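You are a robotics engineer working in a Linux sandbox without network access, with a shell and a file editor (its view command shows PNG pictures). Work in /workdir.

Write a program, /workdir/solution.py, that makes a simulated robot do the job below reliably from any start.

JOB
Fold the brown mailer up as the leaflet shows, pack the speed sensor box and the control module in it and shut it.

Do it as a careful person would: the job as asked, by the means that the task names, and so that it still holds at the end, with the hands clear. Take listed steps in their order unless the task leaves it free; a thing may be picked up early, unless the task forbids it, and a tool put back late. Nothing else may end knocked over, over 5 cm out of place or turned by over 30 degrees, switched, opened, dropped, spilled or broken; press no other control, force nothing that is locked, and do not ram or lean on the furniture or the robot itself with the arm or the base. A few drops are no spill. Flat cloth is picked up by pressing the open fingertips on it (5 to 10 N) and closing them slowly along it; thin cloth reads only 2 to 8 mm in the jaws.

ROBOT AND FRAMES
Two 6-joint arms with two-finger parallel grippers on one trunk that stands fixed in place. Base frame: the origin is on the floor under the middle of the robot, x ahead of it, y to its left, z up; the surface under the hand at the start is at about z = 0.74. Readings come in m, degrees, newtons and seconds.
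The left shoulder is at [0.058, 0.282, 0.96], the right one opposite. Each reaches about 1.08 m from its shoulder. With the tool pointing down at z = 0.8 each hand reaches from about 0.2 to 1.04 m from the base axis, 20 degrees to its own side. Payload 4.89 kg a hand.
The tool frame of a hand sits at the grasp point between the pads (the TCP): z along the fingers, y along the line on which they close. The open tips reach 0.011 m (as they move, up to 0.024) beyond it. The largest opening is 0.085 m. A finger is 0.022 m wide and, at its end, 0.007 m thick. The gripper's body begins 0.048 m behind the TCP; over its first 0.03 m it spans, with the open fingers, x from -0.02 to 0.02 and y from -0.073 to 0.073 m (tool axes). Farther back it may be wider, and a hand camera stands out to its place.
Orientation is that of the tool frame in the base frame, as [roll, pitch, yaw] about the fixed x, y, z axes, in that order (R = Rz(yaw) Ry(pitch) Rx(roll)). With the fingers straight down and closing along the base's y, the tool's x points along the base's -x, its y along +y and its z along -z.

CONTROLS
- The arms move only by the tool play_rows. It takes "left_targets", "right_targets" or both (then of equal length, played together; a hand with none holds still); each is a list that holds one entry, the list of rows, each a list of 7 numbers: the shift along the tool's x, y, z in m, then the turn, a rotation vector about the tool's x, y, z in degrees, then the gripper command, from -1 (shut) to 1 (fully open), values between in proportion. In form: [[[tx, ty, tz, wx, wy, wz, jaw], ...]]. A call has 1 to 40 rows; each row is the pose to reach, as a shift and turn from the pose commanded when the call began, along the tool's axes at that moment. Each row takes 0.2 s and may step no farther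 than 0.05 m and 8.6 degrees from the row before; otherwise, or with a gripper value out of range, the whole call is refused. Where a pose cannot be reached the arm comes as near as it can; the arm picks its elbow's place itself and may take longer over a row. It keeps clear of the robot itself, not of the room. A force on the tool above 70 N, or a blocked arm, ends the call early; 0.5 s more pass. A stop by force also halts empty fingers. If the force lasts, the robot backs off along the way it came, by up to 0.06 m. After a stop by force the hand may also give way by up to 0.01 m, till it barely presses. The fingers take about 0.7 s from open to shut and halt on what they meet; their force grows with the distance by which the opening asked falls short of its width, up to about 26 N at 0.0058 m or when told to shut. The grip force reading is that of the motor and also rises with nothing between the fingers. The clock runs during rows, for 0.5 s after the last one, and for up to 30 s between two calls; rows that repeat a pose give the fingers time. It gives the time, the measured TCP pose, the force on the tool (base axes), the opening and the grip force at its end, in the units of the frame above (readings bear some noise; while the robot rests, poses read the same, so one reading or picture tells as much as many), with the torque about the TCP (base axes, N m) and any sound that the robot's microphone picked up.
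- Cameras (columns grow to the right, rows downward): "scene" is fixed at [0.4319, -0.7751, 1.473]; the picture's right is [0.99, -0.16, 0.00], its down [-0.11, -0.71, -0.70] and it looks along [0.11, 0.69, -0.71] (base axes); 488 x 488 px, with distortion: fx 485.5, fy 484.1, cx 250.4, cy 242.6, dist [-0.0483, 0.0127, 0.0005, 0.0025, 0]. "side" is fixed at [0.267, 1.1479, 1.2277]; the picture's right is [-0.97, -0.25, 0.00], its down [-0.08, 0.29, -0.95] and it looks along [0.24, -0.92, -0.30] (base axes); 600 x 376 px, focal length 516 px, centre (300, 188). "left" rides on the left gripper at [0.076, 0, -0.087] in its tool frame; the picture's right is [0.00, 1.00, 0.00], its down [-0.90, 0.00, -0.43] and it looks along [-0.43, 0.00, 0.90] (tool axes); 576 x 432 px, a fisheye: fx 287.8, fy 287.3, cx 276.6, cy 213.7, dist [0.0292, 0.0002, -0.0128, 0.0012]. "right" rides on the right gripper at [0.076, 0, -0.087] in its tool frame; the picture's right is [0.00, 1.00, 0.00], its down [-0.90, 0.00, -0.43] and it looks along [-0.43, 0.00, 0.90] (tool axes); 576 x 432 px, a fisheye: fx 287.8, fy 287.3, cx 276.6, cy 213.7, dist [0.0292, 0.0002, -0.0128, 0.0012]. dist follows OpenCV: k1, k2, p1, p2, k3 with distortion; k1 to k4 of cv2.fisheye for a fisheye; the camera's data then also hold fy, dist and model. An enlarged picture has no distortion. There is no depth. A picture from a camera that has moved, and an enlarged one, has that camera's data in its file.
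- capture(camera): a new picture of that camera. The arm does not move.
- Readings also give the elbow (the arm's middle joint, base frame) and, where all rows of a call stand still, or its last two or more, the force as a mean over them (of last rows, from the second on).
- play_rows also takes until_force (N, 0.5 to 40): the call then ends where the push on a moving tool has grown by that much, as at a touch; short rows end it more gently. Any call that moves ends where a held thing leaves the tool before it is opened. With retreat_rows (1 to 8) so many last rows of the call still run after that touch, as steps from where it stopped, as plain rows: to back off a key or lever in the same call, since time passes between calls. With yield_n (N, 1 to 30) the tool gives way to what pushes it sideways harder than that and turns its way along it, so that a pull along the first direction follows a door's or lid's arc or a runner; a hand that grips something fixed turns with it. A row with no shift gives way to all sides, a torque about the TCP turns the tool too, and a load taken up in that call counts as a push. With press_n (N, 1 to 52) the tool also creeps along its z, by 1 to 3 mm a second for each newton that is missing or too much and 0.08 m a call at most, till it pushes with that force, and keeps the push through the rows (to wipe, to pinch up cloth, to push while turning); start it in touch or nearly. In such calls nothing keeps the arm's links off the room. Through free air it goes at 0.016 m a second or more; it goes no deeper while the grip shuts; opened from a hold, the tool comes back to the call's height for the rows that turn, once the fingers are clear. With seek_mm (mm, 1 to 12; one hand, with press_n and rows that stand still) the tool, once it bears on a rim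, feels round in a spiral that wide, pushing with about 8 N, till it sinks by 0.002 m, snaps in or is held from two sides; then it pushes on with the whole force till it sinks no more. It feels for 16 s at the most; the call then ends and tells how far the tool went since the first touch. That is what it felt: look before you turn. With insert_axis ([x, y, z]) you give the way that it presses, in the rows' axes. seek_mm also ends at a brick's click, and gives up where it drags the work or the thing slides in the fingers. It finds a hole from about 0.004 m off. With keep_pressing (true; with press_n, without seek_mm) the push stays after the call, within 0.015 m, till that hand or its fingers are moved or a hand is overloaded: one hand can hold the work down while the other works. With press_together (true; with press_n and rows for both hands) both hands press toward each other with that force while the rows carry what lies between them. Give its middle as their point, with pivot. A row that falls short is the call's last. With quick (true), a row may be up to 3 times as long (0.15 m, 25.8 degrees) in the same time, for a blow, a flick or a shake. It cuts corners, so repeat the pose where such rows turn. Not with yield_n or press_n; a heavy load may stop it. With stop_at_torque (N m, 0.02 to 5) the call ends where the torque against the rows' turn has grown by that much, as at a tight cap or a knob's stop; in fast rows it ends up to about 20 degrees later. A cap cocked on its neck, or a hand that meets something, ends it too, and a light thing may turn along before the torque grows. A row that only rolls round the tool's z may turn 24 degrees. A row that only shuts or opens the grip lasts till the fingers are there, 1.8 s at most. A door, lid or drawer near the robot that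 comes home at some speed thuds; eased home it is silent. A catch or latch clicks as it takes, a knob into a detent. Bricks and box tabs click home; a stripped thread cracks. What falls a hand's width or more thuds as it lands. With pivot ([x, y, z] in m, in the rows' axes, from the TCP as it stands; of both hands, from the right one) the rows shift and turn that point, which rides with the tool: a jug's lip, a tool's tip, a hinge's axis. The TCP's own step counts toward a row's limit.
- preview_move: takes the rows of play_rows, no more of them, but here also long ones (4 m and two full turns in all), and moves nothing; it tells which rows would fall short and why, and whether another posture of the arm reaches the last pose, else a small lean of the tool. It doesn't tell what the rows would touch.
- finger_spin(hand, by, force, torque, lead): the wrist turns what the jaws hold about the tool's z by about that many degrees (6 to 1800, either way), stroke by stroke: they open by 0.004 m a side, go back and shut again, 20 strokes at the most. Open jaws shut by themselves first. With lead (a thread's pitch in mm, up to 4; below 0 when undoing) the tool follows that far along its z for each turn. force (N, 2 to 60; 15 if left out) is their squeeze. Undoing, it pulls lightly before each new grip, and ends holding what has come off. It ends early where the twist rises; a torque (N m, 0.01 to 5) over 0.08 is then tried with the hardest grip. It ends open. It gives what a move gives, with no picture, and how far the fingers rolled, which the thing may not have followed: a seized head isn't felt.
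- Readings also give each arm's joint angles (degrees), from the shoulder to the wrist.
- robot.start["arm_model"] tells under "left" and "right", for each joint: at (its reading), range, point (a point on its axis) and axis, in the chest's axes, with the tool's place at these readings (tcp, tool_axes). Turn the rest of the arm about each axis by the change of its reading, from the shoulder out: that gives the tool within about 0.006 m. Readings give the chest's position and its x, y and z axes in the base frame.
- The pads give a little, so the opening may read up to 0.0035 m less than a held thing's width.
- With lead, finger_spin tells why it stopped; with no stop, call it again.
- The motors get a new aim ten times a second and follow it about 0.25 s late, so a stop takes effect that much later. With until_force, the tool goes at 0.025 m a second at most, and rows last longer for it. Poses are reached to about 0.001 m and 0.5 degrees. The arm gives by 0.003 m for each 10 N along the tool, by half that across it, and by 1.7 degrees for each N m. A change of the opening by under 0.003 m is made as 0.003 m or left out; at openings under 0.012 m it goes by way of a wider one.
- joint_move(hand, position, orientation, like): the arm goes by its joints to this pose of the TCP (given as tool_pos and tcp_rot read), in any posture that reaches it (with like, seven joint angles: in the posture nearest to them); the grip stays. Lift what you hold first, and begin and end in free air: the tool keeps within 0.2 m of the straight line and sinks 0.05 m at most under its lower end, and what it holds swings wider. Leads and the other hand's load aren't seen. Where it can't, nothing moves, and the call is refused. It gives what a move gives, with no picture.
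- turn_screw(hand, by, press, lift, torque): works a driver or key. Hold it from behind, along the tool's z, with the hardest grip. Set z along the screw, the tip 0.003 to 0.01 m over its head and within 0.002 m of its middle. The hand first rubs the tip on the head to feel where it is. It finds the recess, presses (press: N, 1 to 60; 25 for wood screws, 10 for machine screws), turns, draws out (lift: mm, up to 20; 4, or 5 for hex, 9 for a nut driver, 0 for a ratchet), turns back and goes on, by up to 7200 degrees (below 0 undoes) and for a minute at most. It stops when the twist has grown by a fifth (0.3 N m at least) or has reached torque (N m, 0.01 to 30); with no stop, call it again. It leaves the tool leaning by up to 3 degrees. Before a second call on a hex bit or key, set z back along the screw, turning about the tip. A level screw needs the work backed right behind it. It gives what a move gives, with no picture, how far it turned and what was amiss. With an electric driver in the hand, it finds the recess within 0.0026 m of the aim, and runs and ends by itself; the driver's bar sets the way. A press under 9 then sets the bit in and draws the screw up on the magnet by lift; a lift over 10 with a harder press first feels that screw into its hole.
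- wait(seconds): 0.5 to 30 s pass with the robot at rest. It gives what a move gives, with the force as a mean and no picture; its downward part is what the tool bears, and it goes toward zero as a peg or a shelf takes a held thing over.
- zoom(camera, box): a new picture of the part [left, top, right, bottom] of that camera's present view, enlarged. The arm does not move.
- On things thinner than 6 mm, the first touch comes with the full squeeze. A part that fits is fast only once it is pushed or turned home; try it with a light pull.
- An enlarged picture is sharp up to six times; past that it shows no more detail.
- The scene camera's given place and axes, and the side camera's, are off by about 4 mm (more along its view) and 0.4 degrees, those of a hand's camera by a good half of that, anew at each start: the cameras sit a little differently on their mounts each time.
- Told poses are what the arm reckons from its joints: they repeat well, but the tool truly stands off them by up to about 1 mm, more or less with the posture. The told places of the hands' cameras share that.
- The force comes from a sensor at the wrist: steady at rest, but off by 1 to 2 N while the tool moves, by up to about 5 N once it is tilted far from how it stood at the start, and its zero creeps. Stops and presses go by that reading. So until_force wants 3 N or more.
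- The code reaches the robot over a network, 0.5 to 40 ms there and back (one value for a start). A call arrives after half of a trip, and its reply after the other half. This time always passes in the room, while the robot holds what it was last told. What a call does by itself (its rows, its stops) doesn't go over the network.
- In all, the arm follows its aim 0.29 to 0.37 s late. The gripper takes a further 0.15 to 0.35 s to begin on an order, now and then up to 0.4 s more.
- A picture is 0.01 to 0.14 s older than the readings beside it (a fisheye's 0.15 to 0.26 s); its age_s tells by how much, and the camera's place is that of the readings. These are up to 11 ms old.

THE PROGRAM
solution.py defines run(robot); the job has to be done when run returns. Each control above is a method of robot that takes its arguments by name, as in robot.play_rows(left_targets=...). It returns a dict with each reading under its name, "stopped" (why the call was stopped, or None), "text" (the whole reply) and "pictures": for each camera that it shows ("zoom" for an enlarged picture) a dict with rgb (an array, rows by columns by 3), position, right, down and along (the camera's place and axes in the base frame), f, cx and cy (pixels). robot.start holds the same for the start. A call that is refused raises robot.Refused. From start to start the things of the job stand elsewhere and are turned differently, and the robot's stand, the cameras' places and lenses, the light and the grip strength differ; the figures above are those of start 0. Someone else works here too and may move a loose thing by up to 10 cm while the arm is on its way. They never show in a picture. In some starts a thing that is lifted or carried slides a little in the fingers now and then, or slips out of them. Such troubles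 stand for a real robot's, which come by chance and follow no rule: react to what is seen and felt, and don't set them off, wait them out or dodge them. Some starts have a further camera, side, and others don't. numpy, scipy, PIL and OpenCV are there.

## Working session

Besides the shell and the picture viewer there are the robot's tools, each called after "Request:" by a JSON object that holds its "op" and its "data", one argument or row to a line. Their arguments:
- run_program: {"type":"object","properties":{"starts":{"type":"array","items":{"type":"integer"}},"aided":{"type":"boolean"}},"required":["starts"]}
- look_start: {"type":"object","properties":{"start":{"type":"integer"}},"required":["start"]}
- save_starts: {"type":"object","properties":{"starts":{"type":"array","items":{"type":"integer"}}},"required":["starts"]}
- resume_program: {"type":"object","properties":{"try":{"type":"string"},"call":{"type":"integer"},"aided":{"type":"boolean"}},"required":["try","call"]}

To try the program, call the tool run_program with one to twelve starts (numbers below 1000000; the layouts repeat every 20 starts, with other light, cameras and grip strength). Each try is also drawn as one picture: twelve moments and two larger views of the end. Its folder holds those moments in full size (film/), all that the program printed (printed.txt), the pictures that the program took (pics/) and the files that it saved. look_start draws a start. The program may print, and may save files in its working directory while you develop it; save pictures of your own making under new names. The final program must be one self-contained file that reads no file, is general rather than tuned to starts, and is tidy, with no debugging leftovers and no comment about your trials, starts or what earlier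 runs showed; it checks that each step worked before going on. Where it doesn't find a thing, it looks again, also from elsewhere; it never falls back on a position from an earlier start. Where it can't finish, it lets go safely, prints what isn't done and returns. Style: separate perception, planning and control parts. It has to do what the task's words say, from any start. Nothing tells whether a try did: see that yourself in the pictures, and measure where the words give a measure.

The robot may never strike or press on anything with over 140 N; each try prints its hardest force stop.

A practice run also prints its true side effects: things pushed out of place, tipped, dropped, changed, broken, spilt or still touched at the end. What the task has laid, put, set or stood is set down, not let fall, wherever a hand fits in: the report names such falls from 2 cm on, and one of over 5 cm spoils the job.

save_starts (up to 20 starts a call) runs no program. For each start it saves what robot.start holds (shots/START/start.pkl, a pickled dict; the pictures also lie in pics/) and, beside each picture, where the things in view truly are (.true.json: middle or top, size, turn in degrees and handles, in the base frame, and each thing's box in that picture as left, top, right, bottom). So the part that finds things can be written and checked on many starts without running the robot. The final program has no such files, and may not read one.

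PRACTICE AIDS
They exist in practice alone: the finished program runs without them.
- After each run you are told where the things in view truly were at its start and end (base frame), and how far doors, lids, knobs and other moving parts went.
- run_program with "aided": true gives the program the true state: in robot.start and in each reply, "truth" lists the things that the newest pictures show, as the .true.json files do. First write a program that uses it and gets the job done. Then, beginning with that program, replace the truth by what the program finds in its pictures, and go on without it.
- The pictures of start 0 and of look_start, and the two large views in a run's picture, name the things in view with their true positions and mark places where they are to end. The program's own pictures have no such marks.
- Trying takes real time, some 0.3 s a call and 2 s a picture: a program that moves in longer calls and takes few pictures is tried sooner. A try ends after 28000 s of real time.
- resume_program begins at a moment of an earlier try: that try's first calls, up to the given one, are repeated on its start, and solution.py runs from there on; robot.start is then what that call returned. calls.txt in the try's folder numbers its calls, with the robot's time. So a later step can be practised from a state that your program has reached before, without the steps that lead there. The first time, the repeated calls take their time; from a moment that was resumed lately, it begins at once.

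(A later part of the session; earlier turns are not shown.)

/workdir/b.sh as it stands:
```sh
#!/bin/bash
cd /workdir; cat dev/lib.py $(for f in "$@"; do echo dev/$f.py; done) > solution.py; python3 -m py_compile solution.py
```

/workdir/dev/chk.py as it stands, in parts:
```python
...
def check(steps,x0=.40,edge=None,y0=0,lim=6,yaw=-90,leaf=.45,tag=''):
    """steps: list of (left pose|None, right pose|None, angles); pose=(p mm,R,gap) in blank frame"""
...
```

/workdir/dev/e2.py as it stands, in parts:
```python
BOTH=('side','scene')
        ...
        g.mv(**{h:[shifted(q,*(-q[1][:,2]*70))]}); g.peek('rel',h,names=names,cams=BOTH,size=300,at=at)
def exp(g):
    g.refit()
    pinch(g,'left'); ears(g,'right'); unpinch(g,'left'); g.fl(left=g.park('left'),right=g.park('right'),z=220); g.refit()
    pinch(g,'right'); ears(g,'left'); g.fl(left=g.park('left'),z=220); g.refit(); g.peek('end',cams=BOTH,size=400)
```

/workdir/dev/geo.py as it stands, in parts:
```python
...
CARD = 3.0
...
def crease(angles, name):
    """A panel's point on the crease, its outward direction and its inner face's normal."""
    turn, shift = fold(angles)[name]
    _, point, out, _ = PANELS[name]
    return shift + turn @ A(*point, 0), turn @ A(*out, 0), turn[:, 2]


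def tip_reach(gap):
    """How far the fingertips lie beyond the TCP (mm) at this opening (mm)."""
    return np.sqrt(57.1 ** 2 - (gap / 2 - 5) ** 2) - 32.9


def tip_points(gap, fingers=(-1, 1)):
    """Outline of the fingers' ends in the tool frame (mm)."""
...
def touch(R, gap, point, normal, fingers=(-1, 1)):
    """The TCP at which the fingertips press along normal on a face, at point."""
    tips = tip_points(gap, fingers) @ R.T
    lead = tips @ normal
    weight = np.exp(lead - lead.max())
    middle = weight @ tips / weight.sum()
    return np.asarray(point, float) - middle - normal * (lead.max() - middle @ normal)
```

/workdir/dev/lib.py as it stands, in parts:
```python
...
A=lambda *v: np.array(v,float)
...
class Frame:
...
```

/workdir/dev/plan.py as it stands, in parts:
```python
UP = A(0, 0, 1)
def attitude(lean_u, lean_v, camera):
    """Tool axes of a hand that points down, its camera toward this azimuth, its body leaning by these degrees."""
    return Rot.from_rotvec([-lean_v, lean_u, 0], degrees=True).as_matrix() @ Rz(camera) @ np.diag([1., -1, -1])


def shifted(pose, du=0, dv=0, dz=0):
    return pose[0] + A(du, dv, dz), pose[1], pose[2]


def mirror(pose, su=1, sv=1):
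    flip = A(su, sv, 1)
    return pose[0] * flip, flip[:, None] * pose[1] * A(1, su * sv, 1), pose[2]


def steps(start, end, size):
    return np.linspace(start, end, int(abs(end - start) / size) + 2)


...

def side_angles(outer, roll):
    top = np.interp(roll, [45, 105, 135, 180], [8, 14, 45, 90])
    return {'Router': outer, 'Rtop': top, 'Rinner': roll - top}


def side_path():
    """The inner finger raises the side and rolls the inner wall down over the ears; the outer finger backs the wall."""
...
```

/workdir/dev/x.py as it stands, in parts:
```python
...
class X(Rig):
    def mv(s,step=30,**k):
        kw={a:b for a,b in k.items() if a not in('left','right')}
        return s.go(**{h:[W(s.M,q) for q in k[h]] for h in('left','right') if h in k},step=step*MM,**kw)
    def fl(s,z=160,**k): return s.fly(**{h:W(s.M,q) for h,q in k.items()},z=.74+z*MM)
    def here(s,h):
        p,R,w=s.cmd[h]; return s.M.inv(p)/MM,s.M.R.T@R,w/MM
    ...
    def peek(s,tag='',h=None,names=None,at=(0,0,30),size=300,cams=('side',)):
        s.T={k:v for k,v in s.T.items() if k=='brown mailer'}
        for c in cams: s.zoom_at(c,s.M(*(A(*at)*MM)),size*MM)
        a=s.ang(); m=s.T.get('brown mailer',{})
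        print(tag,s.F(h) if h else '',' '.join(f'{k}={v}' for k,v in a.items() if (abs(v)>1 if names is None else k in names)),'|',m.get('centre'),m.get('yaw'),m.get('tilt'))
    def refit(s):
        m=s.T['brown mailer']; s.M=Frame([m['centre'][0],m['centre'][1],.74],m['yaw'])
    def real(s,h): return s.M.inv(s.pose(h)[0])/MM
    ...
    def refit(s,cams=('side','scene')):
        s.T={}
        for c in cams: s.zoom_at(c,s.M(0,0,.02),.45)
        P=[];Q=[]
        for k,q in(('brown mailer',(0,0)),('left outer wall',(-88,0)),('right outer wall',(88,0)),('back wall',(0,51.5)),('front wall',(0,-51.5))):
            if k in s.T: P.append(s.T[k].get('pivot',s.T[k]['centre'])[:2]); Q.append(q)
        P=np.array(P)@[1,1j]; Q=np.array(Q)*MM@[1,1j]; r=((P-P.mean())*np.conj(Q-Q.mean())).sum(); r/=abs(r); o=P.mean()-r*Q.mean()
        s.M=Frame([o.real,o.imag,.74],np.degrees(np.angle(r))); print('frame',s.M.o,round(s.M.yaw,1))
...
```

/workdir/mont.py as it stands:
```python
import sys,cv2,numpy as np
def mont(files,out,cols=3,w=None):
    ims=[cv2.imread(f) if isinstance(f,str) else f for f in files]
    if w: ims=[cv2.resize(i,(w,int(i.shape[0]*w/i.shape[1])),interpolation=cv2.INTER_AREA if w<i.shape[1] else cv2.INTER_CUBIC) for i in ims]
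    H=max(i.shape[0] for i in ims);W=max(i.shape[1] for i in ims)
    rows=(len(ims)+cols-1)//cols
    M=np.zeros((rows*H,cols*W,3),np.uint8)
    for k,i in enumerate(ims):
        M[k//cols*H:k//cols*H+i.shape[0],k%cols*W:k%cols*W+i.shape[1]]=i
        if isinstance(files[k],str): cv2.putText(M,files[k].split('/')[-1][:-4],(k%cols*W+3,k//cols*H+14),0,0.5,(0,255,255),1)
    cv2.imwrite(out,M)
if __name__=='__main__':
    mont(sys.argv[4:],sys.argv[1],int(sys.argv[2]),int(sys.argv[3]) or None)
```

Request:
{"op": "resume_program", "data": {
  "try": "025_start0",
  "call": 178,
  "aided": true
}}

```text
start 0: the program ran to its end; ended at 306 s after 115 calls; force stops 0; side effects: wj mailer front is still touched; picture: runs/026_start0/film.png
truly, at the start (base frame, m): brown mailer middle [0.51, 0.011, 0.741], turned -92.0 degrees; speed sensor box middle [0.476, 0.281, 0.749], turned -130.0 degrees; brown mailer inside top [0.514, 0.01, 0.743], turned -92.0 degrees; control module middle [0.516, -0.385, 0.749], turned 117.0 degrees; brown mailer left inner wall middle [0.517, 0.195, 0.741], turned to -0.0 degrees (shut 90.0, open 0.0); brown mailer left wall top middle [0.516, 0.162, 0.741], turned to -0.0 degrees (shut 90.0, open 0.0); brown mailer left back ear middle [0.594, 0.115, 0.741], turned to 0.0 degrees (shut 90.0, open 0.0); brown mailer left outer wall middle [0.515, 0.129, 0.741], turned to -0.0 degrees (shut 90.0, open 0.0); brown mailer left lid wing middle [0.675, 0.103, 0.741], turned to 0.0 degrees (shut 90.0, open 0.0); brown mailer left front ear middle [0.434, 0.121, 0.741], turned to -0.0 degrees (shut 90.0, open 0.0); brown mailer right inner wall middle [0.502, -0.174, 0.741], turned to -0.0 degrees (shut 90.0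, open 0.0); brown mailer back wall middle [0.591, 0.007, 0.741], turned to -0.0 degrees (shut 90.0, open 0.0); brown mailer lid middle [0.671, 0.004, 0.741], turned to -0.0 degrees (shut 90.0, open 0.0); brown mailer right wall top middle [0.504, -0.141, 0.741], turned to -0.0 degrees (shut 90.0, open 0.0); brown mailer tuck flap middle [0.747, 0.001, 0.741], turned to -0.0 degrees (shut 90.0, open 0.0); brown mailer right back ear middle [0.585, -0.1, 0.741], turned to 0.0 degrees (shut 90.0, open 0.0)
truly, at the end (base frame, m): brown mailer middle [0.411, 0.01, 0.742], turned -89.0 degrees; speed sensor box middle [0.476, 0.281, 0.749], turned -130.0 degrees; brown mailer inside top [0.415, 0.01, 0.743], turned -89.0 degrees; control module middle [0.516, -0.385, 0.749], turned 117.0 degrees; brown mailer front wall middle [0.359, 0.009, 0.772], turned to 89.7 degrees (shut 90.0, open 0.0); brown mailer right front ear middle [0.384, -0.079, 0.77], turned to 82.3 degrees (shut 90.0, open 0.0); brown mailer right back ear middle [0.449, -0.078, 0.774], turned to 80.1 degrees (shut 90.0, open 0.0); brown mailer right outer wall middle [0.414, -0.109, 0.742], turned to 0.0 degrees (shut 90.0, open 0.0); brown mailer back wall middle [0.469, 0.011, 0.771], turned to 77.2 degrees (shut 90.0, open 0.0); brown mailer left front ear middle [0.379, 0.097, 0.771], turned to 82.2 degrees (shut 90.0, open 0.0); brown mailer right wall top middle [0.415, -0.142, 0.742], turned to 0.1 degrees (shut 90.0, open 0.0); brown mailer lid middle [0.487, 0.012, 0.849], turned to -0.1 degrees (shut 90.0, open 0.0); brown mailer right lid wing middle [0.49, -0.087, 0.849], turned to 0.1 degrees (shut 90.0, open 0.0); brown mailer left back ear middle [0.445, 0.099, 0.774], turned to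 81.0 degrees (shut 90.0, open 0.0); brown mailer right inner wall middle [0.415, -0.172, 0.754], turned to 24.5 degrees (shut 90.0, open 0.0); brown mailer left outer wall middle [0.408, 0.128, 0.742], turned to 0.1 degrees (shut 90.0, open 0.0)
truly, parts that move: brown mailer left inner wall turns from 90 (shut) to 0 (open) degrees: -0 at the start, -0 to 24.5 on the way, 24.4 at the end; brown mailer left wall top turns from 90 (shut) to 0 (open) degrees: -0 at the start, -0 to 1.1 on the way, 1 at the end; brown mailer left back ear turns from 90 (shut) to 0 (open) degrees: 0 at the start, -56.1 to 156.1 on the way, 81 at the end; brown mailer left outer wall turns from 90 (shut) to 0 (open) degrees: -0 at the start, -0.1 to 0.2 on the way, 0.1 at the end; brown mailer left lid wing turns from 90 (shut) to 0 (open) degrees: 0 at the start, 0 to 0.1 on the way, 0.1 at the end; brown mailer left front ear turns from 90 (shut) to 0 (open) degrees: -0 at the start, -68.9 to 158.6 on the way, 82.2 at the end; brown mailer right inner wall turns from 90 (shut) to 0 (open) degrees: -0 at the start, -0 to 24.6 on the way, 24.5 at the end; brown mailer back wall turns from 90 (shut) to 0 (open) degrees: -0 at the start, -0 to 156.8 on the way, 77.2 at the end
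frame [0.4087 0.009  0.74  ] -89.0
pinch [-0.1 -0.3 -0.8] 0.0029
ear 45 [-2.1  1.9 -0.2] back=93.8 front=89.9 Rbackear=35.9 Rfrontear=-32.9 | [0.409, 0.01, 0.742] -89.0 0
ear 100 [-0.8 -0.7 -0.3] back=92.0 front=89.7 Rbackear=91.8 Rfrontear=-32.9 | [0.41, 0.011, 0.742] -89.0 0
ear 200 [-1.2 -2.  -0.2] back=77.6 front=89.6 Rbackear=154.6 Rfrontear=-32.9 | [0.41, 0.011, 0.742] -88.0 0
rel [-2.4 -0.5 -0.5] back=77.2 front=89.7 Rbackear=80.1 Rfrontear=-32.9 | [0.41, 0.01, 0.742] -89.0 0
ear 45 [-0.4 -2.5  0.2] back=77.3 front=89.7 Rbackear=80.1 Rfrontear=37.4 | [0.41, 0.011, 0.742] -88.0 0
ear 100 [ 0.8 -1.4 -0.5] back=77.3 front=89.7 Rbackear=80.1 Rfrontear=93.3 | [0.41, 0.011, 0.742] -88.0 0
ear 200 [ 0.2  0.5 -1. ] back=77.3 front=89.7 Rbackear=80.1 Rfrontear=159.0 | [0.41, 0.01, 0.742] -89.0 0
rel [-1.1 -1.  -0.5] back=77.4 front=89.7 Rbackear=80.1 Rfrontear=82.3 | [0.41, 0.01, 0.742] -89.0 0
frame [0.41   0.0103 0.74  ] -88.7
pinch [-1.  -0.4  0.3] 0.0029
ear 45 [-1.   0.9 -0.9] back=92.7 front=90.0 Lbackear=35.5 Lfrontear=-32.9 | [0.41, 0.01, 0.742] -88.0 0
ear 100 [-2.2  0.5 -0.7] back=92.3 front=89.8 Lbackear=92.5 Lfrontear=-32.9 | [0.411, 0.009, 0.742] -89.0 0
ear 200 [-2.3 -0.  -1.1] back=77.4 front=89.6 Lbackear=156.0 Lfrontear=-32.9 | [0.411, 0.009, 0.742] -89.0 0
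rel [-0.1 -0.1 -1.4] back=77.0 front=89.7 Lbackear=81.0 Lfrontear=-32.9 | [0.411, 0.01, 0.742] -89.0 0
ear 45 [-0.9 -1.7 -0.6] back=77.1 front=89.6 Lbackear=81.0 Lfrontear=37.9 | [0.411, 0.009, 0.742] -89.0 0
ear 100 [-2.  -0.5  0.4] back=77.1 front=89.6 Lbackear=81.0 Lfrontear=95.0 | [0.411, 0.009, 0.742] -89.0 0
ear 200 [-1.4  1.2  0.4] back=77.1 front=89.7 Lbackear=81.0 Lfrontear=158.6 | [0.411, 0.01, 0.742] -88.0 0
rel [-0.9  0.4 -0.5] back=77.1 front=89.7 Lbackear=81.0 Lfrontear=82.2 | [0.411, 0.01, 0.742] -89.0 0
frame [0.4108 0.01   0.74  ] -88.7
end  back=77.2 front=89.7 Lbackear=81.0 Lfrontear=82.2 Rbackear=80.1 Rfrontear=82.3 Rinner=24.5 | [0.411, 0.01, 0.742] -89.0 0
```

```bash
cd /workdir; tail -1 runs/026_start0/calls.txt
python - <<'E'
s=open('dev/e2.py').read()
open('dev/e2.py','w').write(s[:s.index('def exp(g)')]+'''
def side(g,h):
    m=lambda q: mirror(q,1 if h=='right' else -1); t='R' if h=='right' else 'L'
    P=side_path(); q=P[0][0]; names=('front','back',t+'frontear',t+'backear',t+'outer',t+'walltop',t+'inner'); at=(110 if h=='right' else -110,0,40)
    g.fl(z=150,**{h:m(shifted(q,du=20,dz=40))}); g.mv(**{h:[m(shifted(q,du=15,dz=6))]},step=15); g.mv(**{h:[m(q)]},step=5)
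    lo=-1
    for hi in(45,75,110,142,180,215,245,262,270):
        g.mv(**{h:[m(p) for p,a in P if lo<sum(a.values())<=hi+.1]},step=15); lo=hi+.1; g.peek(f'side {hi} w={g.r[h+"_gripper_width"]}',h,names=names,cams=BOTH,size=300,at=at)
    p,R,w=P[-1][0]
    g.mv(**{h:[m((p,R,0))]*3}); g.peek(f'squeeze w={g.r[h+"_gripper_width"]}',h,names=names,cams=BOTH,size=300,at=at)
    g.mv(**{h:[m((p,R,30))]*3}); g.mv(**{h:[m((p-R[:,2]*90,R,30))]}); g.peek('rel',h,names=names,cams=BOTH,size=300,at=at)
''')
E
cat > dev/e3.py <<'E'
def exp(g):
    g.refit(); side(g,'left')
E
./b.sh geo plan x e2 e3
```

```text
293 306.1 s zoom
```

Request:
{"op": "resume_program", "data": {
  "try": "026_start0",
  "call": 293,
  "aided": true
}}

```text
start 0: the program ran to its end; ended at 334 s after 63 calls; force stops 0; side effects: wj mailer front is still touched; picture: runs/027_start0/film.png
truly, at the start (base frame, m): brown mailer middle [0.51, 0.011, 0.741], turned -92.0 degrees; speed sensor box middle [0.476, 0.281, 0.749], turned -130.0 degrees; brown mailer inside top [0.514, 0.01, 0.743], turned -92.0 degrees; control module middle [0.516, -0.385, 0.749], turned 117.0 degrees; brown mailer left inner wall middle [0.517, 0.195, 0.741], turned to -0.0 degrees (shut 90.0, open 0.0); brown mailer left wall top middle [0.516, 0.162, 0.741], turned to -0.0 degrees (shut 90.0, open 0.0); brown mailer left back ear middle [0.594, 0.115, 0.741], turned to 0.0 degrees (shut 90.0, open 0.0); brown mailer left outer wall middle [0.515, 0.129, 0.741], turned to -0.0 degrees (shut 90.0, open 0.0); brown mailer left lid wing middle [0.675, 0.103, 0.741], turned to 0.0 degrees (shut 90.0, open 0.0); brown mailer left front ear middle [0.434, 0.121, 0.741], turned to -0.0 degrees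 (shut 90.0, open 0.0); brown mailer right inner wall middle [0.502, -0.174, 0.741], turned to -0.0 degrees (shut 90.0, open 0.0); brown mailer back wall middle [0.591, 0.007, 0.741], turned to -0.0 degrees (shut 90.0, open 0.0); brown mailer lid middle [0.671, 0.004, 0.741], turned to -0.0 degrees (shut 90.0, open 0.0); brown mailer right wall top middle [0.504, -0.141, 0.741], turned to -0.0 degrees (shut 90.0, open 0.0); brown mailer tuck flap middle [0.747, 0.001, 0.741], turned to -0.0 degrees (shut 90.0, open 0.0); brown mailer right back ear middle [0.585, -0.1, 0.741], turned to 0.0 degrees (shut 90.0, open 0.0)
truly, at the end (base frame, m): brown mailer middle [0.411, 0.01, 0.742], turned -89.0 degrees; speed sensor box middle [0.476, 0.281, 0.749], turned -130.0 degrees; brown mailer inside top [0.415, 0.01, 0.743], turned -89.0 degrees; control module middle [0.516, -0.385, 0.749], turned 117.0 degrees; brown mailer front wall middle [0.359, 0.009, 0.772], turned to 89.7 degrees (shut 90.0, open 0.0); brown mailer right front ear middle [0.384, -0.078, 0.77], turned to 82.3 degrees (shut 90.0, open 0.0); brown mailer left inner wall middle [0.408, 0.112, 0.81], turned to 72.0 degrees (shut 90.0, open 0.0); brown mailer left wall top middle [0.408, 0.137, 0.792], turned to 26.7 degrees (shut 90.0, open 0.0); brown mailer right back ear middle [0.449, -0.078, 0.774], turned to 80.1 degrees (shut 90.0, open 0.0); brown mailer left lid wing middle [0.483, 0.111, 0.849], turned to 0.1 degrees (shut 90.0, open 0.0); brown mailer right outer wall middle [0.414, -0.108, 0.742], turned to 0.3 degrees (shut 90.0, open 0.0); brown mailer left front ear middle [0.379, 0.096, 0.77], turned to 86.0 degrees (shut 90.0, open 0.0); brown mailer back wall middle [0.468, 0.012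, 0.771], turned to 77.9 degrees (shut 90.0, open 0.0); brown mailer left outer wall middle [0.408, 0.117, 0.765], turned to 51.1 degrees (shut 90.0, open 0.0); brown mailer left back ear middle [0.444, 0.1, 0.774], turned to 81.0 degrees (shut 90.0, open 0.0); brown mailer right wall top middle [0.414, -0.142, 0.742], turned to 0.1 degrees (shut 90.0, open 0.0)
truly, parts that move: brown mailer left inner wall turns from 90 (shut) to 0 (open) degrees: -0 at the start, -0 to 131.4 on the way, 72 at the end; brown mailer left wall top turns from 90 (shut) to 0 (open) degrees: -0 at the start, -0 to 55.9 on the way, 26.7 at the end; brown mailer left back ear turns from 90 (shut) to 0 (open) degrees: 0 at the start, -28.9 to 156.1 on the way, 81 at the end; brown mailer left outer wall turns from 90 (shut) to 0 (open) degrees: -0 at the start, -0 to 90.5 on the way, 51.1 at the end; brown mailer left lid wing turns from 90 (shut) to 0 (open) degrees: 0 at the start, 0 to 0.1 on the way, 0.1 at the end; brown mailer left front ear turns from 90 (shut) to 0 (open) degrees: -0 at the start, -33 to 158.6 on the way, 86 at the end; brown mailer right inner wall turns from 90 (shut) to 0 (open) degrees: -0 at the start, -0 to 24.6 on the way, 24.5 at the end; brown mailer back wall turns from 90 (shut) to 0 (open) degrees: -0 at the start, -0 to 93.8 on the way, 77.9 at the end
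frame [0.4108 0.01   0.74  ] -88.7
side 45 w=0.0 [-0.9  0.2 -1.9] back=77.3 front=89.7 Lbackear=81.0 Lfrontear=82.2 Linner=32.0 Louter=4.6 Lwalltop=3.6 | [0.411, 0.01, 0.742] -89.0 0
side 75 w=0.0 [-1.9 -0.1 -1.9] back=77.3 front=89.9 Lbackear=81.0 Lfrontear=82.2 Linner=41.6 Louter=20.8 Lwalltop=7.8 | [0.411, 0.01, 0.742] -89.0 0
side 110 w=0.0055 [-1.5 -0.1 -1.5] back=77.3 front=89.6 Lbackear=81.0 Lfrontear=86.4 Linner=41.3 Louter=55.4 Lwalltop=7.7 | [0.411, 0.009, 0.742] -89.0 0
side 142 w=0.042 [-0.7 -0.4 -0.3] back=77.3 front=89.7 Lbackear=89.3 Lfrontear=89.4 Linner=44.4 Louter=89.3 Lwalltop=8.7 | [0.411, 0.01, 0.742] -89.0 0
side 180 w=0.0471 [-0.2  0.4  1.3] back=77.3 front=89.9 Lbackear=89.9 Lfrontear=89.9 Linner=70.9 Louter=90.4 Lwalltop=14.5 | [0.411, 0.01, 0.742] -89.0 0
side 215 w=0.0376 [-2.   0.8  1.7] back=77.3 front=89.9 Lbackear=89.6 Lfrontear=89.6 Linner=108.9 Louter=90.1 Lwalltop=11.2 | [0.411, 0.01, 0.742] -89.0 0
side 245 w=0.0249 [-1.1  1.8  5.1] back=77.3 front=90.0 Lbackear=89.9 Lfrontear=89.9 Linner=131.4 Louter=90.4 Lwalltop=14.0 | [0.41, 0.009, 0.742] -89.0 0
side 262 w=0.0199 [0.4 5.1 6.8] back=77.4 front=90.0 Lbackear=89.9 Lfrontear=90.1 Linner=128.1 Louter=90.4 Lwalltop=29.5 | [0.41, 0.01, 0.742] -88.0 0
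side 270 w=0.0131 [-2.9  7.3  5.6] back=77.5 front=90.3 Lbackear=89.9 Lfrontear=90.6 Linner=123.5 Louter=90.4 Lwalltop=49.0 | [0.408, 0.011, 0.742] -87.0 0
squeeze w=0.0097 [-6.1  6.3  4.7] back=77.8 front=90.5 Lbackear=90.0 Lfrontear=89.9 Linner=122.7 Louter=90.5 Lwalltop=55.9 | [0.408, 0.01, 0.742] -88.0 0
rel [-0.3  0.2 -0.3] back=77.9 front=89.7 Lbackear=81.0 Lfrontear=86.0 Linner=72.0 Louter=51.1 Lwalltop=26.7 | [0.411, 0.01, 0.742] -89.0 0
```

```bash
cd /workdir; ls runs/027_start0/pics/*zoom.png | tr '\n' ' '; F=($(ls runs/027_start0/pics/*zoom.png)); python mont.py v/a.png 4 400 ${F[10]} ${F[12]} ${F[14]} ${F[18]} ${F[15]} ${F[17]} ${F[21]} ${F[23]}; sed -n '325,357p' runs/027_start0/calls.txt | grep play | tr '\n' ';'
```

```text
runs/027_start0/pics/332_zoom.png runs/027_start0/pics/334_zoom.png runs/027_start0/pics/336_zoom.png runs/027_start0/pics/342_zoom.png runs/027_start0/pics/344_zoom.png runs/027_start0/pics/347_zoom.png runs/027_start0/pics/349_zoom.png runs/027_start0/pics/352_zoom.png runs/027_start0/pics/354_zoom.png runs/027_start0/pics/357_zoom.png runs/027_start0/pics/359_zoom.png runs/027_start0/pics/362_zoom.png runs/027_start0/pics/364_zoom.png runs/027_start0/pics/367_zoom.png runs/027_start0/pics/369_zoom.png runs/027_start0/pics/372_zoom.png runs/027_start0/pics/374_zoom.png runs/027_start0/pics/377_zoom.png runs/027_start0/pics/379_zoom.png runs/027_start0/pics/382_zoom.png runs/027_start0/pics/384_zoom.png runs/027_start0/pics/387_zoom.png runs/027_start0/pics/389_zoom.png runs/027_start0/pics/393_zoom.png runs/027_start0/pics/395_zoom.png 326 324.0 s play_rows;331 325.7 s play_rows;336 327.0 s play_rows;341 328.7 s play_rows;346 330.9 s play_rows;351 332.6 s play_rows;352 333.8 s play_rows;
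```

View /workdir/v/a.png

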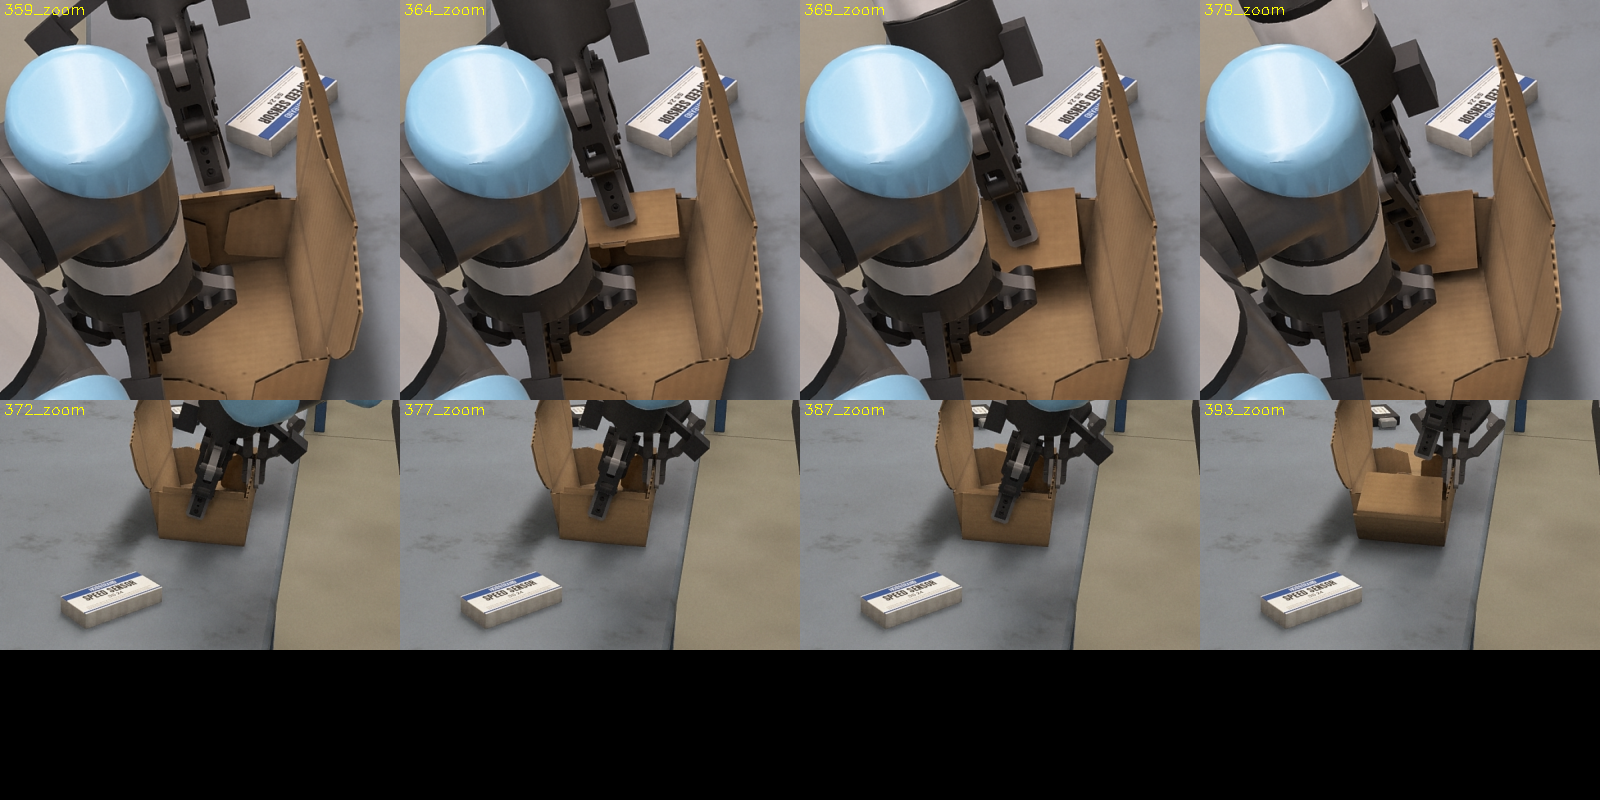

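```bash
cd /workdir; cat > dev/e3.py <<'E'
def exp(g):
    g.M=Frame([0.4108,0.01,0.74],-88.7); h='left'; t='L'
    names=('front','back',t+'outer',t+'walltop',t+'inner'); at=(-110,0,40)
    p,R,w=g.here(h)
    for d in(3,6,9,12,15):
        g.mv(left=[(p-UP*d,R,0)],step=2); print([l for l in g.r['text'].split('\n') if not l.startswith(('t: ','left','right','chest'))]); g.peek(f'down {d} {g.real(h)-p} w={g.r[h+"_gripper_width"]}',h,names=names,cams=('side',),size=300,at=at)
    p=p-UP*8
    g.mv(left=[(p,R,30)]*3); g.mv(left=[(p-R[:,2]*90,R,30)]); g.peek('rel',h,names=names,cams=BOTH,size=300,at=at)
E
./b.sh geo plan x e2 e3
```

```text
(no output)
```

Request:
{"op": "resume_program", "data": {
  "try": "027_start0",
  "call": 346,
  "aided": true
}}

```text
start 0: the program ran to its end; ended at 339 s after 21 calls; force stops 0; side effects: wj mailer front is still touched; picture: runs/028_start0/film.png
truly, at the start (base frame, m): brown mailer middle [0.51, 0.011, 0.741], turned -92.0 degrees; speed sensor box middle [0.476, 0.281, 0.749], turned -130.0 degrees; brown mailer inside top [0.514, 0.01, 0.743], turned -92.0 degrees; control module middle [0.516, -0.385, 0.749], turned 117.0 degrees; brown mailer left inner wall middle [0.517, 0.195, 0.741], turned to -0.0 degrees (shut 90.0, open 0.0); brown mailer left wall top middle [0.516, 0.162, 0.741], turned to -0.0 degrees (shut 90.0, open 0.0); brown mailer left back ear middle [0.594, 0.115, 0.741], turned to 0.0 degrees (shut 90.0, open 0.0); brown mailer left outer wall middle [0.515, 0.129, 0.741], turned to -0.0 degrees (shut 90.0, open 0.0); brown mailer left lid wing middle [0.675, 0.103, 0.741], turned to 0.0 degrees (shut 90.0, open 0.0); brown mailer left front ear middle [0.434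, 0.121, 0.741], turned to -0.0 degrees (shut 90.0, open 0.0); brown mailer right inner wall middle [0.502, -0.174, 0.741], turned to -0.0 degrees (shut 90.0, open 0.0); brown mailer back wall middle [0.591, 0.007, 0.741], turned to -0.0 degrees (shut 90.0, open 0.0); brown mailer lid middle [0.671, 0.004, 0.741], turned to -0.0 degrees (shut 90.0, open 0.0); brown mailer right wall top middle [0.504, -0.141, 0.741], turned to -0.0 degrees (shut 90.0, open 0.0); brown mailer tuck flap middle [0.747, 0.001, 0.741], turned to -0.0 degrees (shut 90.0, open 0.0); brown mailer right back ear middle [0.585, -0.1, 0.741], turned to 0.0 degrees (shut 90.0, open 0.0)
truly, at the end (base frame, m): brown mailer middle [0.411, 0.01, 0.742], turned -89.0 degrees; speed sensor box middle [0.476, 0.281, 0.749], turned -130.0 degrees; brown mailer inside top [0.415, 0.01, 0.743], turned -89.0 degrees; control module middle [0.516, -0.385, 0.749], turned 117.0 degrees; brown mailer front wall middle [0.359, 0.009, 0.772], turned to 89.7 degrees (shut 90.0, open 0.0); brown mailer right front ear middle [0.384, -0.078, 0.77], turned to 82.2 degrees (shut 90.0, open 0.0); brown mailer left inner wall middle [0.408, 0.11, 0.807], turned to 72.1 degrees (shut 90.0, open 0.0); brown mailer left wall top middle [0.408, 0.136, 0.792], turned to 32.4 degrees (shut 90.0, open 0.0); brown mailer left front ear middle [0.379, 0.096, 0.77], turned to 86.0 degrees (shut 90.0, open 0.0); brown mailer right back ear middle [0.448, -0.078, 0.774], turned to 80.1 degrees (shut 90.0, open 0.0); brown mailer left lid wing middle [0.481, 0.111, 0.849], turned to 0.1 degrees (shut 90.0, open 0.0); brown mailer right outer wall middle [0.414, -0.108, 0.742], turned to 0.3 degrees (shut 90.0, open 0.0); brown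 mailer left outer wall middle [0.408, 0.117, 0.765], turned to 51.3 degrees (shut 90.0, open 0.0); brown mailer left back ear middle [0.444, 0.1, 0.774], turned to 81.0 degrees (shut 90.0, open 0.0); brown mailer back wall middle [0.468, 0.012, 0.771], turned to 78.9 degrees (shut 90.0, open 0.0); brown mailer lid middle [0.484, 0.012, 0.849], turned to -0.1 degrees (shut 90.0, open 0.0)
truly, parts that move: brown mailer left inner wall turns from 90 (shut) to 0 (open) degrees: -0 at the start, -0 to 131.4 on the way, 72.1 at the end; brown mailer left wall top turns from 90 (shut) to 0 (open) degrees: -0 at the start, -0 to 59.6 on the way, 32.4 at the end; brown mailer left back ear turns from 90 (shut) to 0 (open) degrees: 0 at the start, 0 to 90 on the way, 81 at the end; brown mailer left outer wall turns from 90 (shut) to 0 (open) degrees: -0 at the start, -0 to 90.5 on the way, 51.3 at the end; brown mailer left lid wing turns from 90 (shut) to 0 (open) degrees: 0 at the start, 0 to 0.1 on the way, 0.1 at the end; brown mailer left front ear turns from 90 (shut) to 0 (open) degrees: -0 at the start, -0 to 90.6 on the way, 86 at the end; brown mailer right inner wall turns from 90 (shut) to 0 (open) degrees: -0 at the start, -0 to 24.5 on the way, 24.5 at the end; brown mailer back wall turns from 90 (shut) to 0 (open) degrees: -0 at the start, -0 to 78.9 on the way, 78.9 at the end
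[]
down 3 [-0.0977  0.1022 -0.1   ] w=0.0091 [-4.3  5.8 10.5] back=78.1 front=90.6 Linner=122.0 Louter=90.5 Lwalltop=57.4 | [0.408, 0.01, 0.742] -88.0 0
[]
down 6 [-0.1     0.0023 -0.2   ] w=0.0091 [-8.   5.3 18.6] back=78.3 front=90.6 Linner=121.6 Louter=90.4 Lwalltop=57.9 | [0.408, 0.01, 0.742] -88.0 0
[]
down 9 [ 0.   0.  -0.3] w=0.0091 [-9.6  3.5 26.9] back=78.5 front=90.6 Linner=121.0 Louter=90.4 Lwalltop=58.4 | [0.408, 0.01, 0.742] -88.0 0
[]
down 12 [-0.0023 -0.1    -0.4   ] w=0.0091 [-11.    1.6  34.2] back=78.7 front=90.6 Linner=120.5 Louter=90.4 Lwalltop=59.0 | [0.408, 0.01, 0.742] -88.0 0
[]
down 15 [-0.0023 -0.1    -3.8   ] w=0.0091 [-8. -1. 34.] back=78.9 front=90.6 Linner=119.9 Louter=90.4 Lwalltop=59.6 | [0.408, 0.01, 0.742] -88.0 0
rel [-0.6  0.5 -0.2] back=78.9 front=89.7 Linner=72.1 Louter=51.3 Lwalltop=32.4 | [0.411, 0.01, 0.742] -89.0 0
```

```bash
cd /workdir; cat >> dev/plan.py <<'E'


def on_lid(a):
    R = attitude(30, 30, -90)
    point, out, normal = crease({'back': a}, 'back')
    return touch(R, 0, point + 130 * out - normal * CARD / 2 + A(50, 0, 0), normal), R, 0
E
python - <<'E'
s=open('dev/e2.py').read()
s=s.replace("for hi in(45,75,110,142,180,215,245,262,270):","for hi in(215,245,262,270):")
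s=s.replace("    g.mv(**{h:[m((p,R,30))]*3}); g.mv(**{h:[m((p-R[:,2]*90,R,30))]})","""    for d in(10,16,22):
        g.mv(**{h:[m((p-UP*d,R,0))]},step=2); g.peek(f'down {d} {g.real(h)-m((p-UP*d,R,0))[0]} w={g.r[h+"_gripper_width"]}',h,names=names,cams=('side',),size=300,at=at)
    p=p-UP*6; g.mv(**{h:[m((p,R,0))]},step=3)
    g.mv(**{h:[m((p,R,30))]*3}); g.mv(**{h:[m((p-R[:,2]*90,R,30))]})""")
s+='''
def upright(g,h):
    m=lambda q: mirror(q,1 if h=='right' else -1); q=on_lid(62)
    g.fl(z=170,**{h:m(shifted(q,du=150))}); g.mv(**{h:[m(q)]}); g.mv(**{h:[m(on_lid(a)) for a in steps(66,98,5)]}); g.peek('up',h,names=('back','lid'),cams=BOTH)
    g.mv(**{h:[m(on_lid(78)),m(shifted(on_lid(78),du=150))]}); g.peek('up rel',h,names=('back','lid'),cams=BOTH)
'''
open('dev/e2.py','w').write(s)
E
cat > dev/e3.py <<'E'
def exp(g):
    g.refit(); upright(g,'left'); side(g,'left')
E
./b.sh geo plan x e2 e3
```

```text
(no output)
```

Request:
{"op": "resume_program", "data": {
  "try": "026_start0",
  "call": 293,
  "aided": true
}}

```text
start 0: the program ran to its end; ended at 343 s after 60 calls; force stops 0; side effects: wj mailer front is still touched; picture: runs/029_start0/film.png
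truly, at the start (base frame, m): brown mailer middle [0.51, 0.011, 0.741], turned -92.0 degrees; speed sensor box middle [0.476, 0.281, 0.749], turned -130.0 degrees; brown mailer inside top [0.514, 0.01, 0.743], turned -92.0 degrees; control module middle [0.516, -0.385, 0.749], turned 117.0 degrees; brown mailer left inner wall middle [0.517, 0.195, 0.741], turned to -0.0 degrees (shut 90.0, open 0.0); brown mailer left wall top middle [0.516, 0.162, 0.741], turned to -0.0 degrees (shut 90.0, open 0.0); brown mailer left back ear middle [0.594, 0.115, 0.741], turned to 0.0 degrees (shut 90.0, open 0.0); brown mailer left outer wall middle [0.515, 0.129, 0.741], turned to -0.0 degrees (shut 90.0, open 0.0); brown mailer left lid wing middle [0.675, 0.103, 0.741], turned to 0.0 degrees (shut 90.0, open 0.0); brown mailer left front ear middle [0.434, 0.121, 0.741], turned to -0.0 degrees (shut 90.0, open 0.0); brown mailer right inner wall middle [0.502, -0.174, 0.741], turned to -0.0 degrees (shut 90.0, open 0.0); brown mailer back wall middle [0.591, 0.007, 0.741], turned to -0.0 degrees (shut 90.0, open 0.0); brown mailer lid middle [0.671, 0.004, 0.741], turned to -0.0 degrees (shut 90.0, open 0.0); brown mailer right wall top middle [0.504, -0.141, 0.741], turned to -0.0 degrees (shut 90.0, open 0.0); brown mailer tuck flap middle [0.747, 0.001, 0.741], turned to -0.0 degrees (shut 90.0, open 0.0); brown mailer right back ear middle [0.585, -0.1, 0.741], turned to 0.0 degrees (shut 90.0, open 0.0)
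truly, at the end (base frame, m): brown mailer middle [0.411, 0.01, 0.742], turned -89.0 degrees; speed sensor box middle [0.476, 0.281, 0.749], turned -130.0 degrees; brown mailer inside top [0.415, 0.01, 0.743], turned -89.0 degrees; control module middle [0.516, -0.385, 0.749], turned 117.0 degrees; brown mailer front wall middle [0.359, 0.009, 0.771], turned to 89.7 degrees (shut 90.0, open 0.0); brown mailer right front ear middle [0.384, -0.078, 0.77], turned to 82.2 degrees (shut 90.0, open 0.0); brown mailer left inner wall middle [0.408, 0.109, 0.805], turned to 76.2 degrees (shut 90.0, open 0.0); brown mailer left lid wing middle [0.468, 0.111, 0.851], turned to 0.1 degrees (shut 90.0, open 0.0); brown mailer left wall top middle [0.407, 0.136, 0.792], turned to 33.0 degrees (shut 90.0, open 0.0); brown mailer right back ear middle [0.445, -0.078, 0.772], turned to 80.1 degrees (shut 90.0, open 0.0); brown mailer left front ear middle [0.379, 0.096, 0.77], turned to 86.1 degrees (shut 90.0, open 0.0); brown mailer right outer wall middle [0.414, -0.108, 0.742], turned to 0.3 degrees (shut 90.0, open 0.0); brown mailer back wall middle [0.465, 0.012, 0.772], turned to 85.3 degrees (shut 90.0, open 0.0); brown mailer left outer wall middle [0.408, 0.117, 0.765], turned to 51.2 degrees (shut 90.0, open 0.0); brown mailer left back ear middle [0.44, 0.099, 0.772], turned to 82.5 degrees (shut 90.0, open 0.0); brown mailer lid middle [0.47, 0.012, 0.851], turned to 1.0 degrees (shut 90.0, open 0.0)
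truly, parts that move: brown mailer left inner wall turns from 90 (shut) to 0 (open) degrees: -0 at the start, -0 to 137.6 on the way, 76.2 at the end; brown mailer left wall top turns from 90 (shut) to 0 (open) degrees: -0 at the start, -0 to 61 on the way, 33 at the end; brown mailer left back ear turns from 90 (shut) to 0 (open) degrees: 0 at the start, 0 to 90 on the way, 82.5 at the end; brown mailer left outer wall turns from 90 (shut) to 0 (open) degrees: -0 at the start, -0 to 90.5 on the way, 51.2 at the end; brown mailer left lid wing turns from 90 (shut) to 0 (open) degrees: 0 at the start, 0 to 0.1 on the way, 0.1 at the end; brown mailer left front ear turns from 90 (shut) to 0 (open) degrees: -0 at the start, -0 to 90.2 on the way, 86.1 at the end; brown mailer right inner wall turns from 90 (shut) to 0 (open) degrees: -0 at the start, -0 to 24.5 on the way, 24.5 at the end; brown mailer back wall turns from 90 (shut) to 0 (open) degrees: -0 at the start, -0 to 92.7 on the way, 85.3 at the end
frame [0.4108 0.01   0.74  ] -88.7
up [0.9 0.9 0.9] back=92.7 lid=5.6 | [0.41, 0.01, 0.743] -88.0 2
up rel [ 0.8 -1.1 -0.9] back=90.2 lid=1.4 | [0.411, 0.01, 0.742] -89.0 0
side 215 w=0.0376 [-0.7  0.6  1. ] back=85.5 front=89.9 Lbackear=89.4 Lfrontear=89.5 Linner=107.5 Louter=89.7 Lwalltop=12.4 | [0.411, 0.01, 0.742] -89.0 0
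side 245 w=0.0253 [-3.   1.   0.6] back=85.5 front=90.0 Lbackear=89.6 Lfrontear=89.6 Linner=137.6 Louter=90.1 Lwalltop=8.5 | [0.41, 0.01, 0.742] -89.0 0
side 262 w=0.0192 [-0.5  3.5  3.7] back=85.5 front=90.1 Lbackear=89.9 Lfrontear=90.1 Linner=135.2 Louter=90.4 Lwalltop=23.0 | [0.41, 0.01, 0.742] -88.0 0
side 270 w=0.0163 [0.4 7.8 7.9] back=85.6 front=90.1 Lbackear=90.0 Lfrontear=90.2 Linner=132.6 Louter=90.5 Lwalltop=31.5 | [0.408, 0.011, 0.742] -88.0 0
squeeze w=0.0144 [-2.5  7.6  6.1] back=85.7 front=90.2 Lbackear=90.0 Lfrontear=90.2 Linner=128.9 Louter=90.5 Lwalltop=39.9 | [0.408, 0.011, 0.741] -88.0 0
down 10 [-1.1433  2.4899  9.3027] w=0.0091 [-12.1   4.1  24.9] back=85.8 front=90.3 Lbackear=89.9 Lfrontear=89.9 Linner=120.4 Louter=90.4 Lwalltop=59.1 | [0.408, 0.01, 0.741] -88.0 0
down 16 [-1.2454  2.3921 12.4027] w=0.0091 [-12.9   2.6  32.2] back=85.8 front=90.4 Lbackear=90.0 Lfrontear=90.0 Linner=119.3 Louter=90.4 Lwalltop=60.2 | [0.408, 0.01, 0.742] -88.0 0
down 22 [-1.052   2.0878 12.1027] w=0.0091 [-12.4   1.8  32. ] back=85.8 front=90.4 Lbackear=89.9 Lfrontear=89.9 Linner=118.6 Louter=90.4 Lwalltop=61.0 | [0.408, 0.01, 0.742] -88.0 0
rel [-0.5  0.3 -0.3] back=85.3 front=89.7 Lbackear=82.5 Lfrontear=86.1 Linner=76.2 Louter=51.2 Lwalltop=33.0 | [0.411, 0.01, 0.742] -89.0 0
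```

```bash
cd /workdir
python - <<'E'
s=open('dev/plan.py').read()
i=s.index('def side_angles'); j=s.index('def on_lid')
s=s[:i]+'''def between(keys, counts):
    keys = np.array(keys, float)
    return [keys[0]] + [a + (b - a) * k / n for a, b, n in zip(keys, keys[1:], counts) for k in range(1, n + 1)]


def side_path():
    """The inner finger raises the side and rolls the inner wall down over the ears; the outer finger backs the wall."""
    keys = [  # outer wall, wall top, inner wall, radius of the touch, lean along u and v, opening, slack of the outer finger
        (0, 0, 15, 44, 40, 0, 0, 0), (2, 6, 34, 44, 40, 0, 0, 0), (20, 8, 44, 42, 40, 0, 0, 0),
        (60, 8, 46, 36, 32, -6, 0, 0), (91, 10, 48, 20, 24, -10, 26, 0), (91, 14, 54, 13, 22, -12, 26, 0),
        (90, 40, 55, 16, 20, -14, -1, 4), (90, 70, 55, 20, 20, -15, -1, 1), (90, 98, 56, 25, 12, -15, -1, 0),
        (90, 92, 88, 33, 0, -15, -1, 0)]
    path = []
    for outer, top, inner, radius, lean_u, lean_v, gap, slack in between(keys, (2, 4, 7, 7, 2, 5, 5, 5, 5)):
        angles = {'Router': outer, 'Rtop': top, 'Rinner': inner}
        R = attitude(lean_u, lean_v, -90)
        point, out, normal = crease(angles, 'Rinner')
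        face = point - normal * CARD / 2
        finger = 1 if R[0, 1] < 0 else -1
        if R[:, 2] @ normal < 0 and outer < 45:
            p = face + 60 * out - R @ A(0, finger * 12.5, tip_reach(0) - 16)
        else:
            for _ in range(6):
                p = touch(R, gap, face + radius * out, normal, (finger,))
                if top > 15:
                    gap += 89.5 + max(slack, 4 * (top < 40)) - (tip_points(gap, (-finger,)) @ R.T + p)[:, 0].min()
        p[2] += max(0, 2 - (tip_points(gap) @ R.T + p)[:, 2].min())
        path.append(((p, R, gap), angles))
    return path


'''+s[j:]
open('dev/plan.py','w').write(s)
s=open('dev/e2.py').read()
a=s.index("    lo=-1\n"); b=s.index("    p,R,w=P[-1][0]")
s=s[:a]+'''    lo=0
    for hi in(21,23,28,33,38,41,43):
        g.mv(**{h:[m(p) for p,a in P[lo:hi]]},step=15); lo=hi; g.peek(f'side {[round(v) for v in P[hi-1][1].values()]} w={g.r[h+"_gripper_width"]}',h,names=names,cams=('side','scene'),size=300,at=at)
'''+s[b:]
s=s.replace("for d in(10,16,22):","for d in(6,):")
open('dev/e2.py','w').write(s)
E
cat > dev/t1.py <<'E'
from chk import *
exec(open('/workdir/dev/plan.py').read())
S={'front':90,'back':90,'lid':3,'tuck':31,'Linner':25,'Rinner':25}
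E0={k:-31 for k in('Rfrontear','Lfrontear','Rbackear','Lbackear')}; E1={k:90 for k in E0}
P=side_path(); print(len(P))
check([(None,p,{**S,**E1,**a}) for p,a in P],.4,tag='side',lim=3)
for p,a in P[18::2]: print(p[0].round(),round(p[2]),[round(v) for v in a.values()])
E
cd dev; python t1.py; cd ..; ./b.sh geo plan x e2 e3; grep -n play runs/029_start0/calls.txt | sed -n '/^29[4-9]\|^3[01]/p' | tr '\n' ';'
```

```text
43
side x0 0.4 r.fback+|Rinner:-1@6 r.link+|Rinner:1@42 r.link+|Rtop:3@42 r.link-|Router:1@42 r.link-|Rtop:3@42 r.pad+|Rinner:-0@0 r.pad+|Rtop:2@42 r.pad-|Router:0@39 r.pad-|Rtop:2@42 r.pad-|table:2@0
[103.   3. 101.] 19 [82, 9, 47]
[96.  4. 95.] 26 [91, 10, 48]
[98.  3. 91.] 26 [91, 14, 54]
[92.  3. 91.] 23 [91, 24, 54]
[90.  3. 87.] 26 [90, 35, 55]
[88.  3. 83.] 28 [90, 46, 55]
[86.  3. 77.] 29 [90, 58, 55]
[85.  3. 72.] 28 [90, 70, 55]
[84.  2. 67.] 27 [90, 81, 55]
[84.  1. 62.] 24 [90, 92, 56]
[84. -1. 58.] 20 [90, 97, 62]
[84. -3. 54.] 16 [90, 94, 75]
[85. -6. 50.] 10 [90, 92, 88]
298:298 308.6 s play_rows;299:299 310.3 s play_rows;300:300 312.5 s play_rows;305:305 314.6 s play_rows;310:310 317.0 s play_rows;311:311 318.2 s play_rows;312:312 319.7 s play_rows;313:313 327.3 s play_rows;318:318 329.7 s play_rows;
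```

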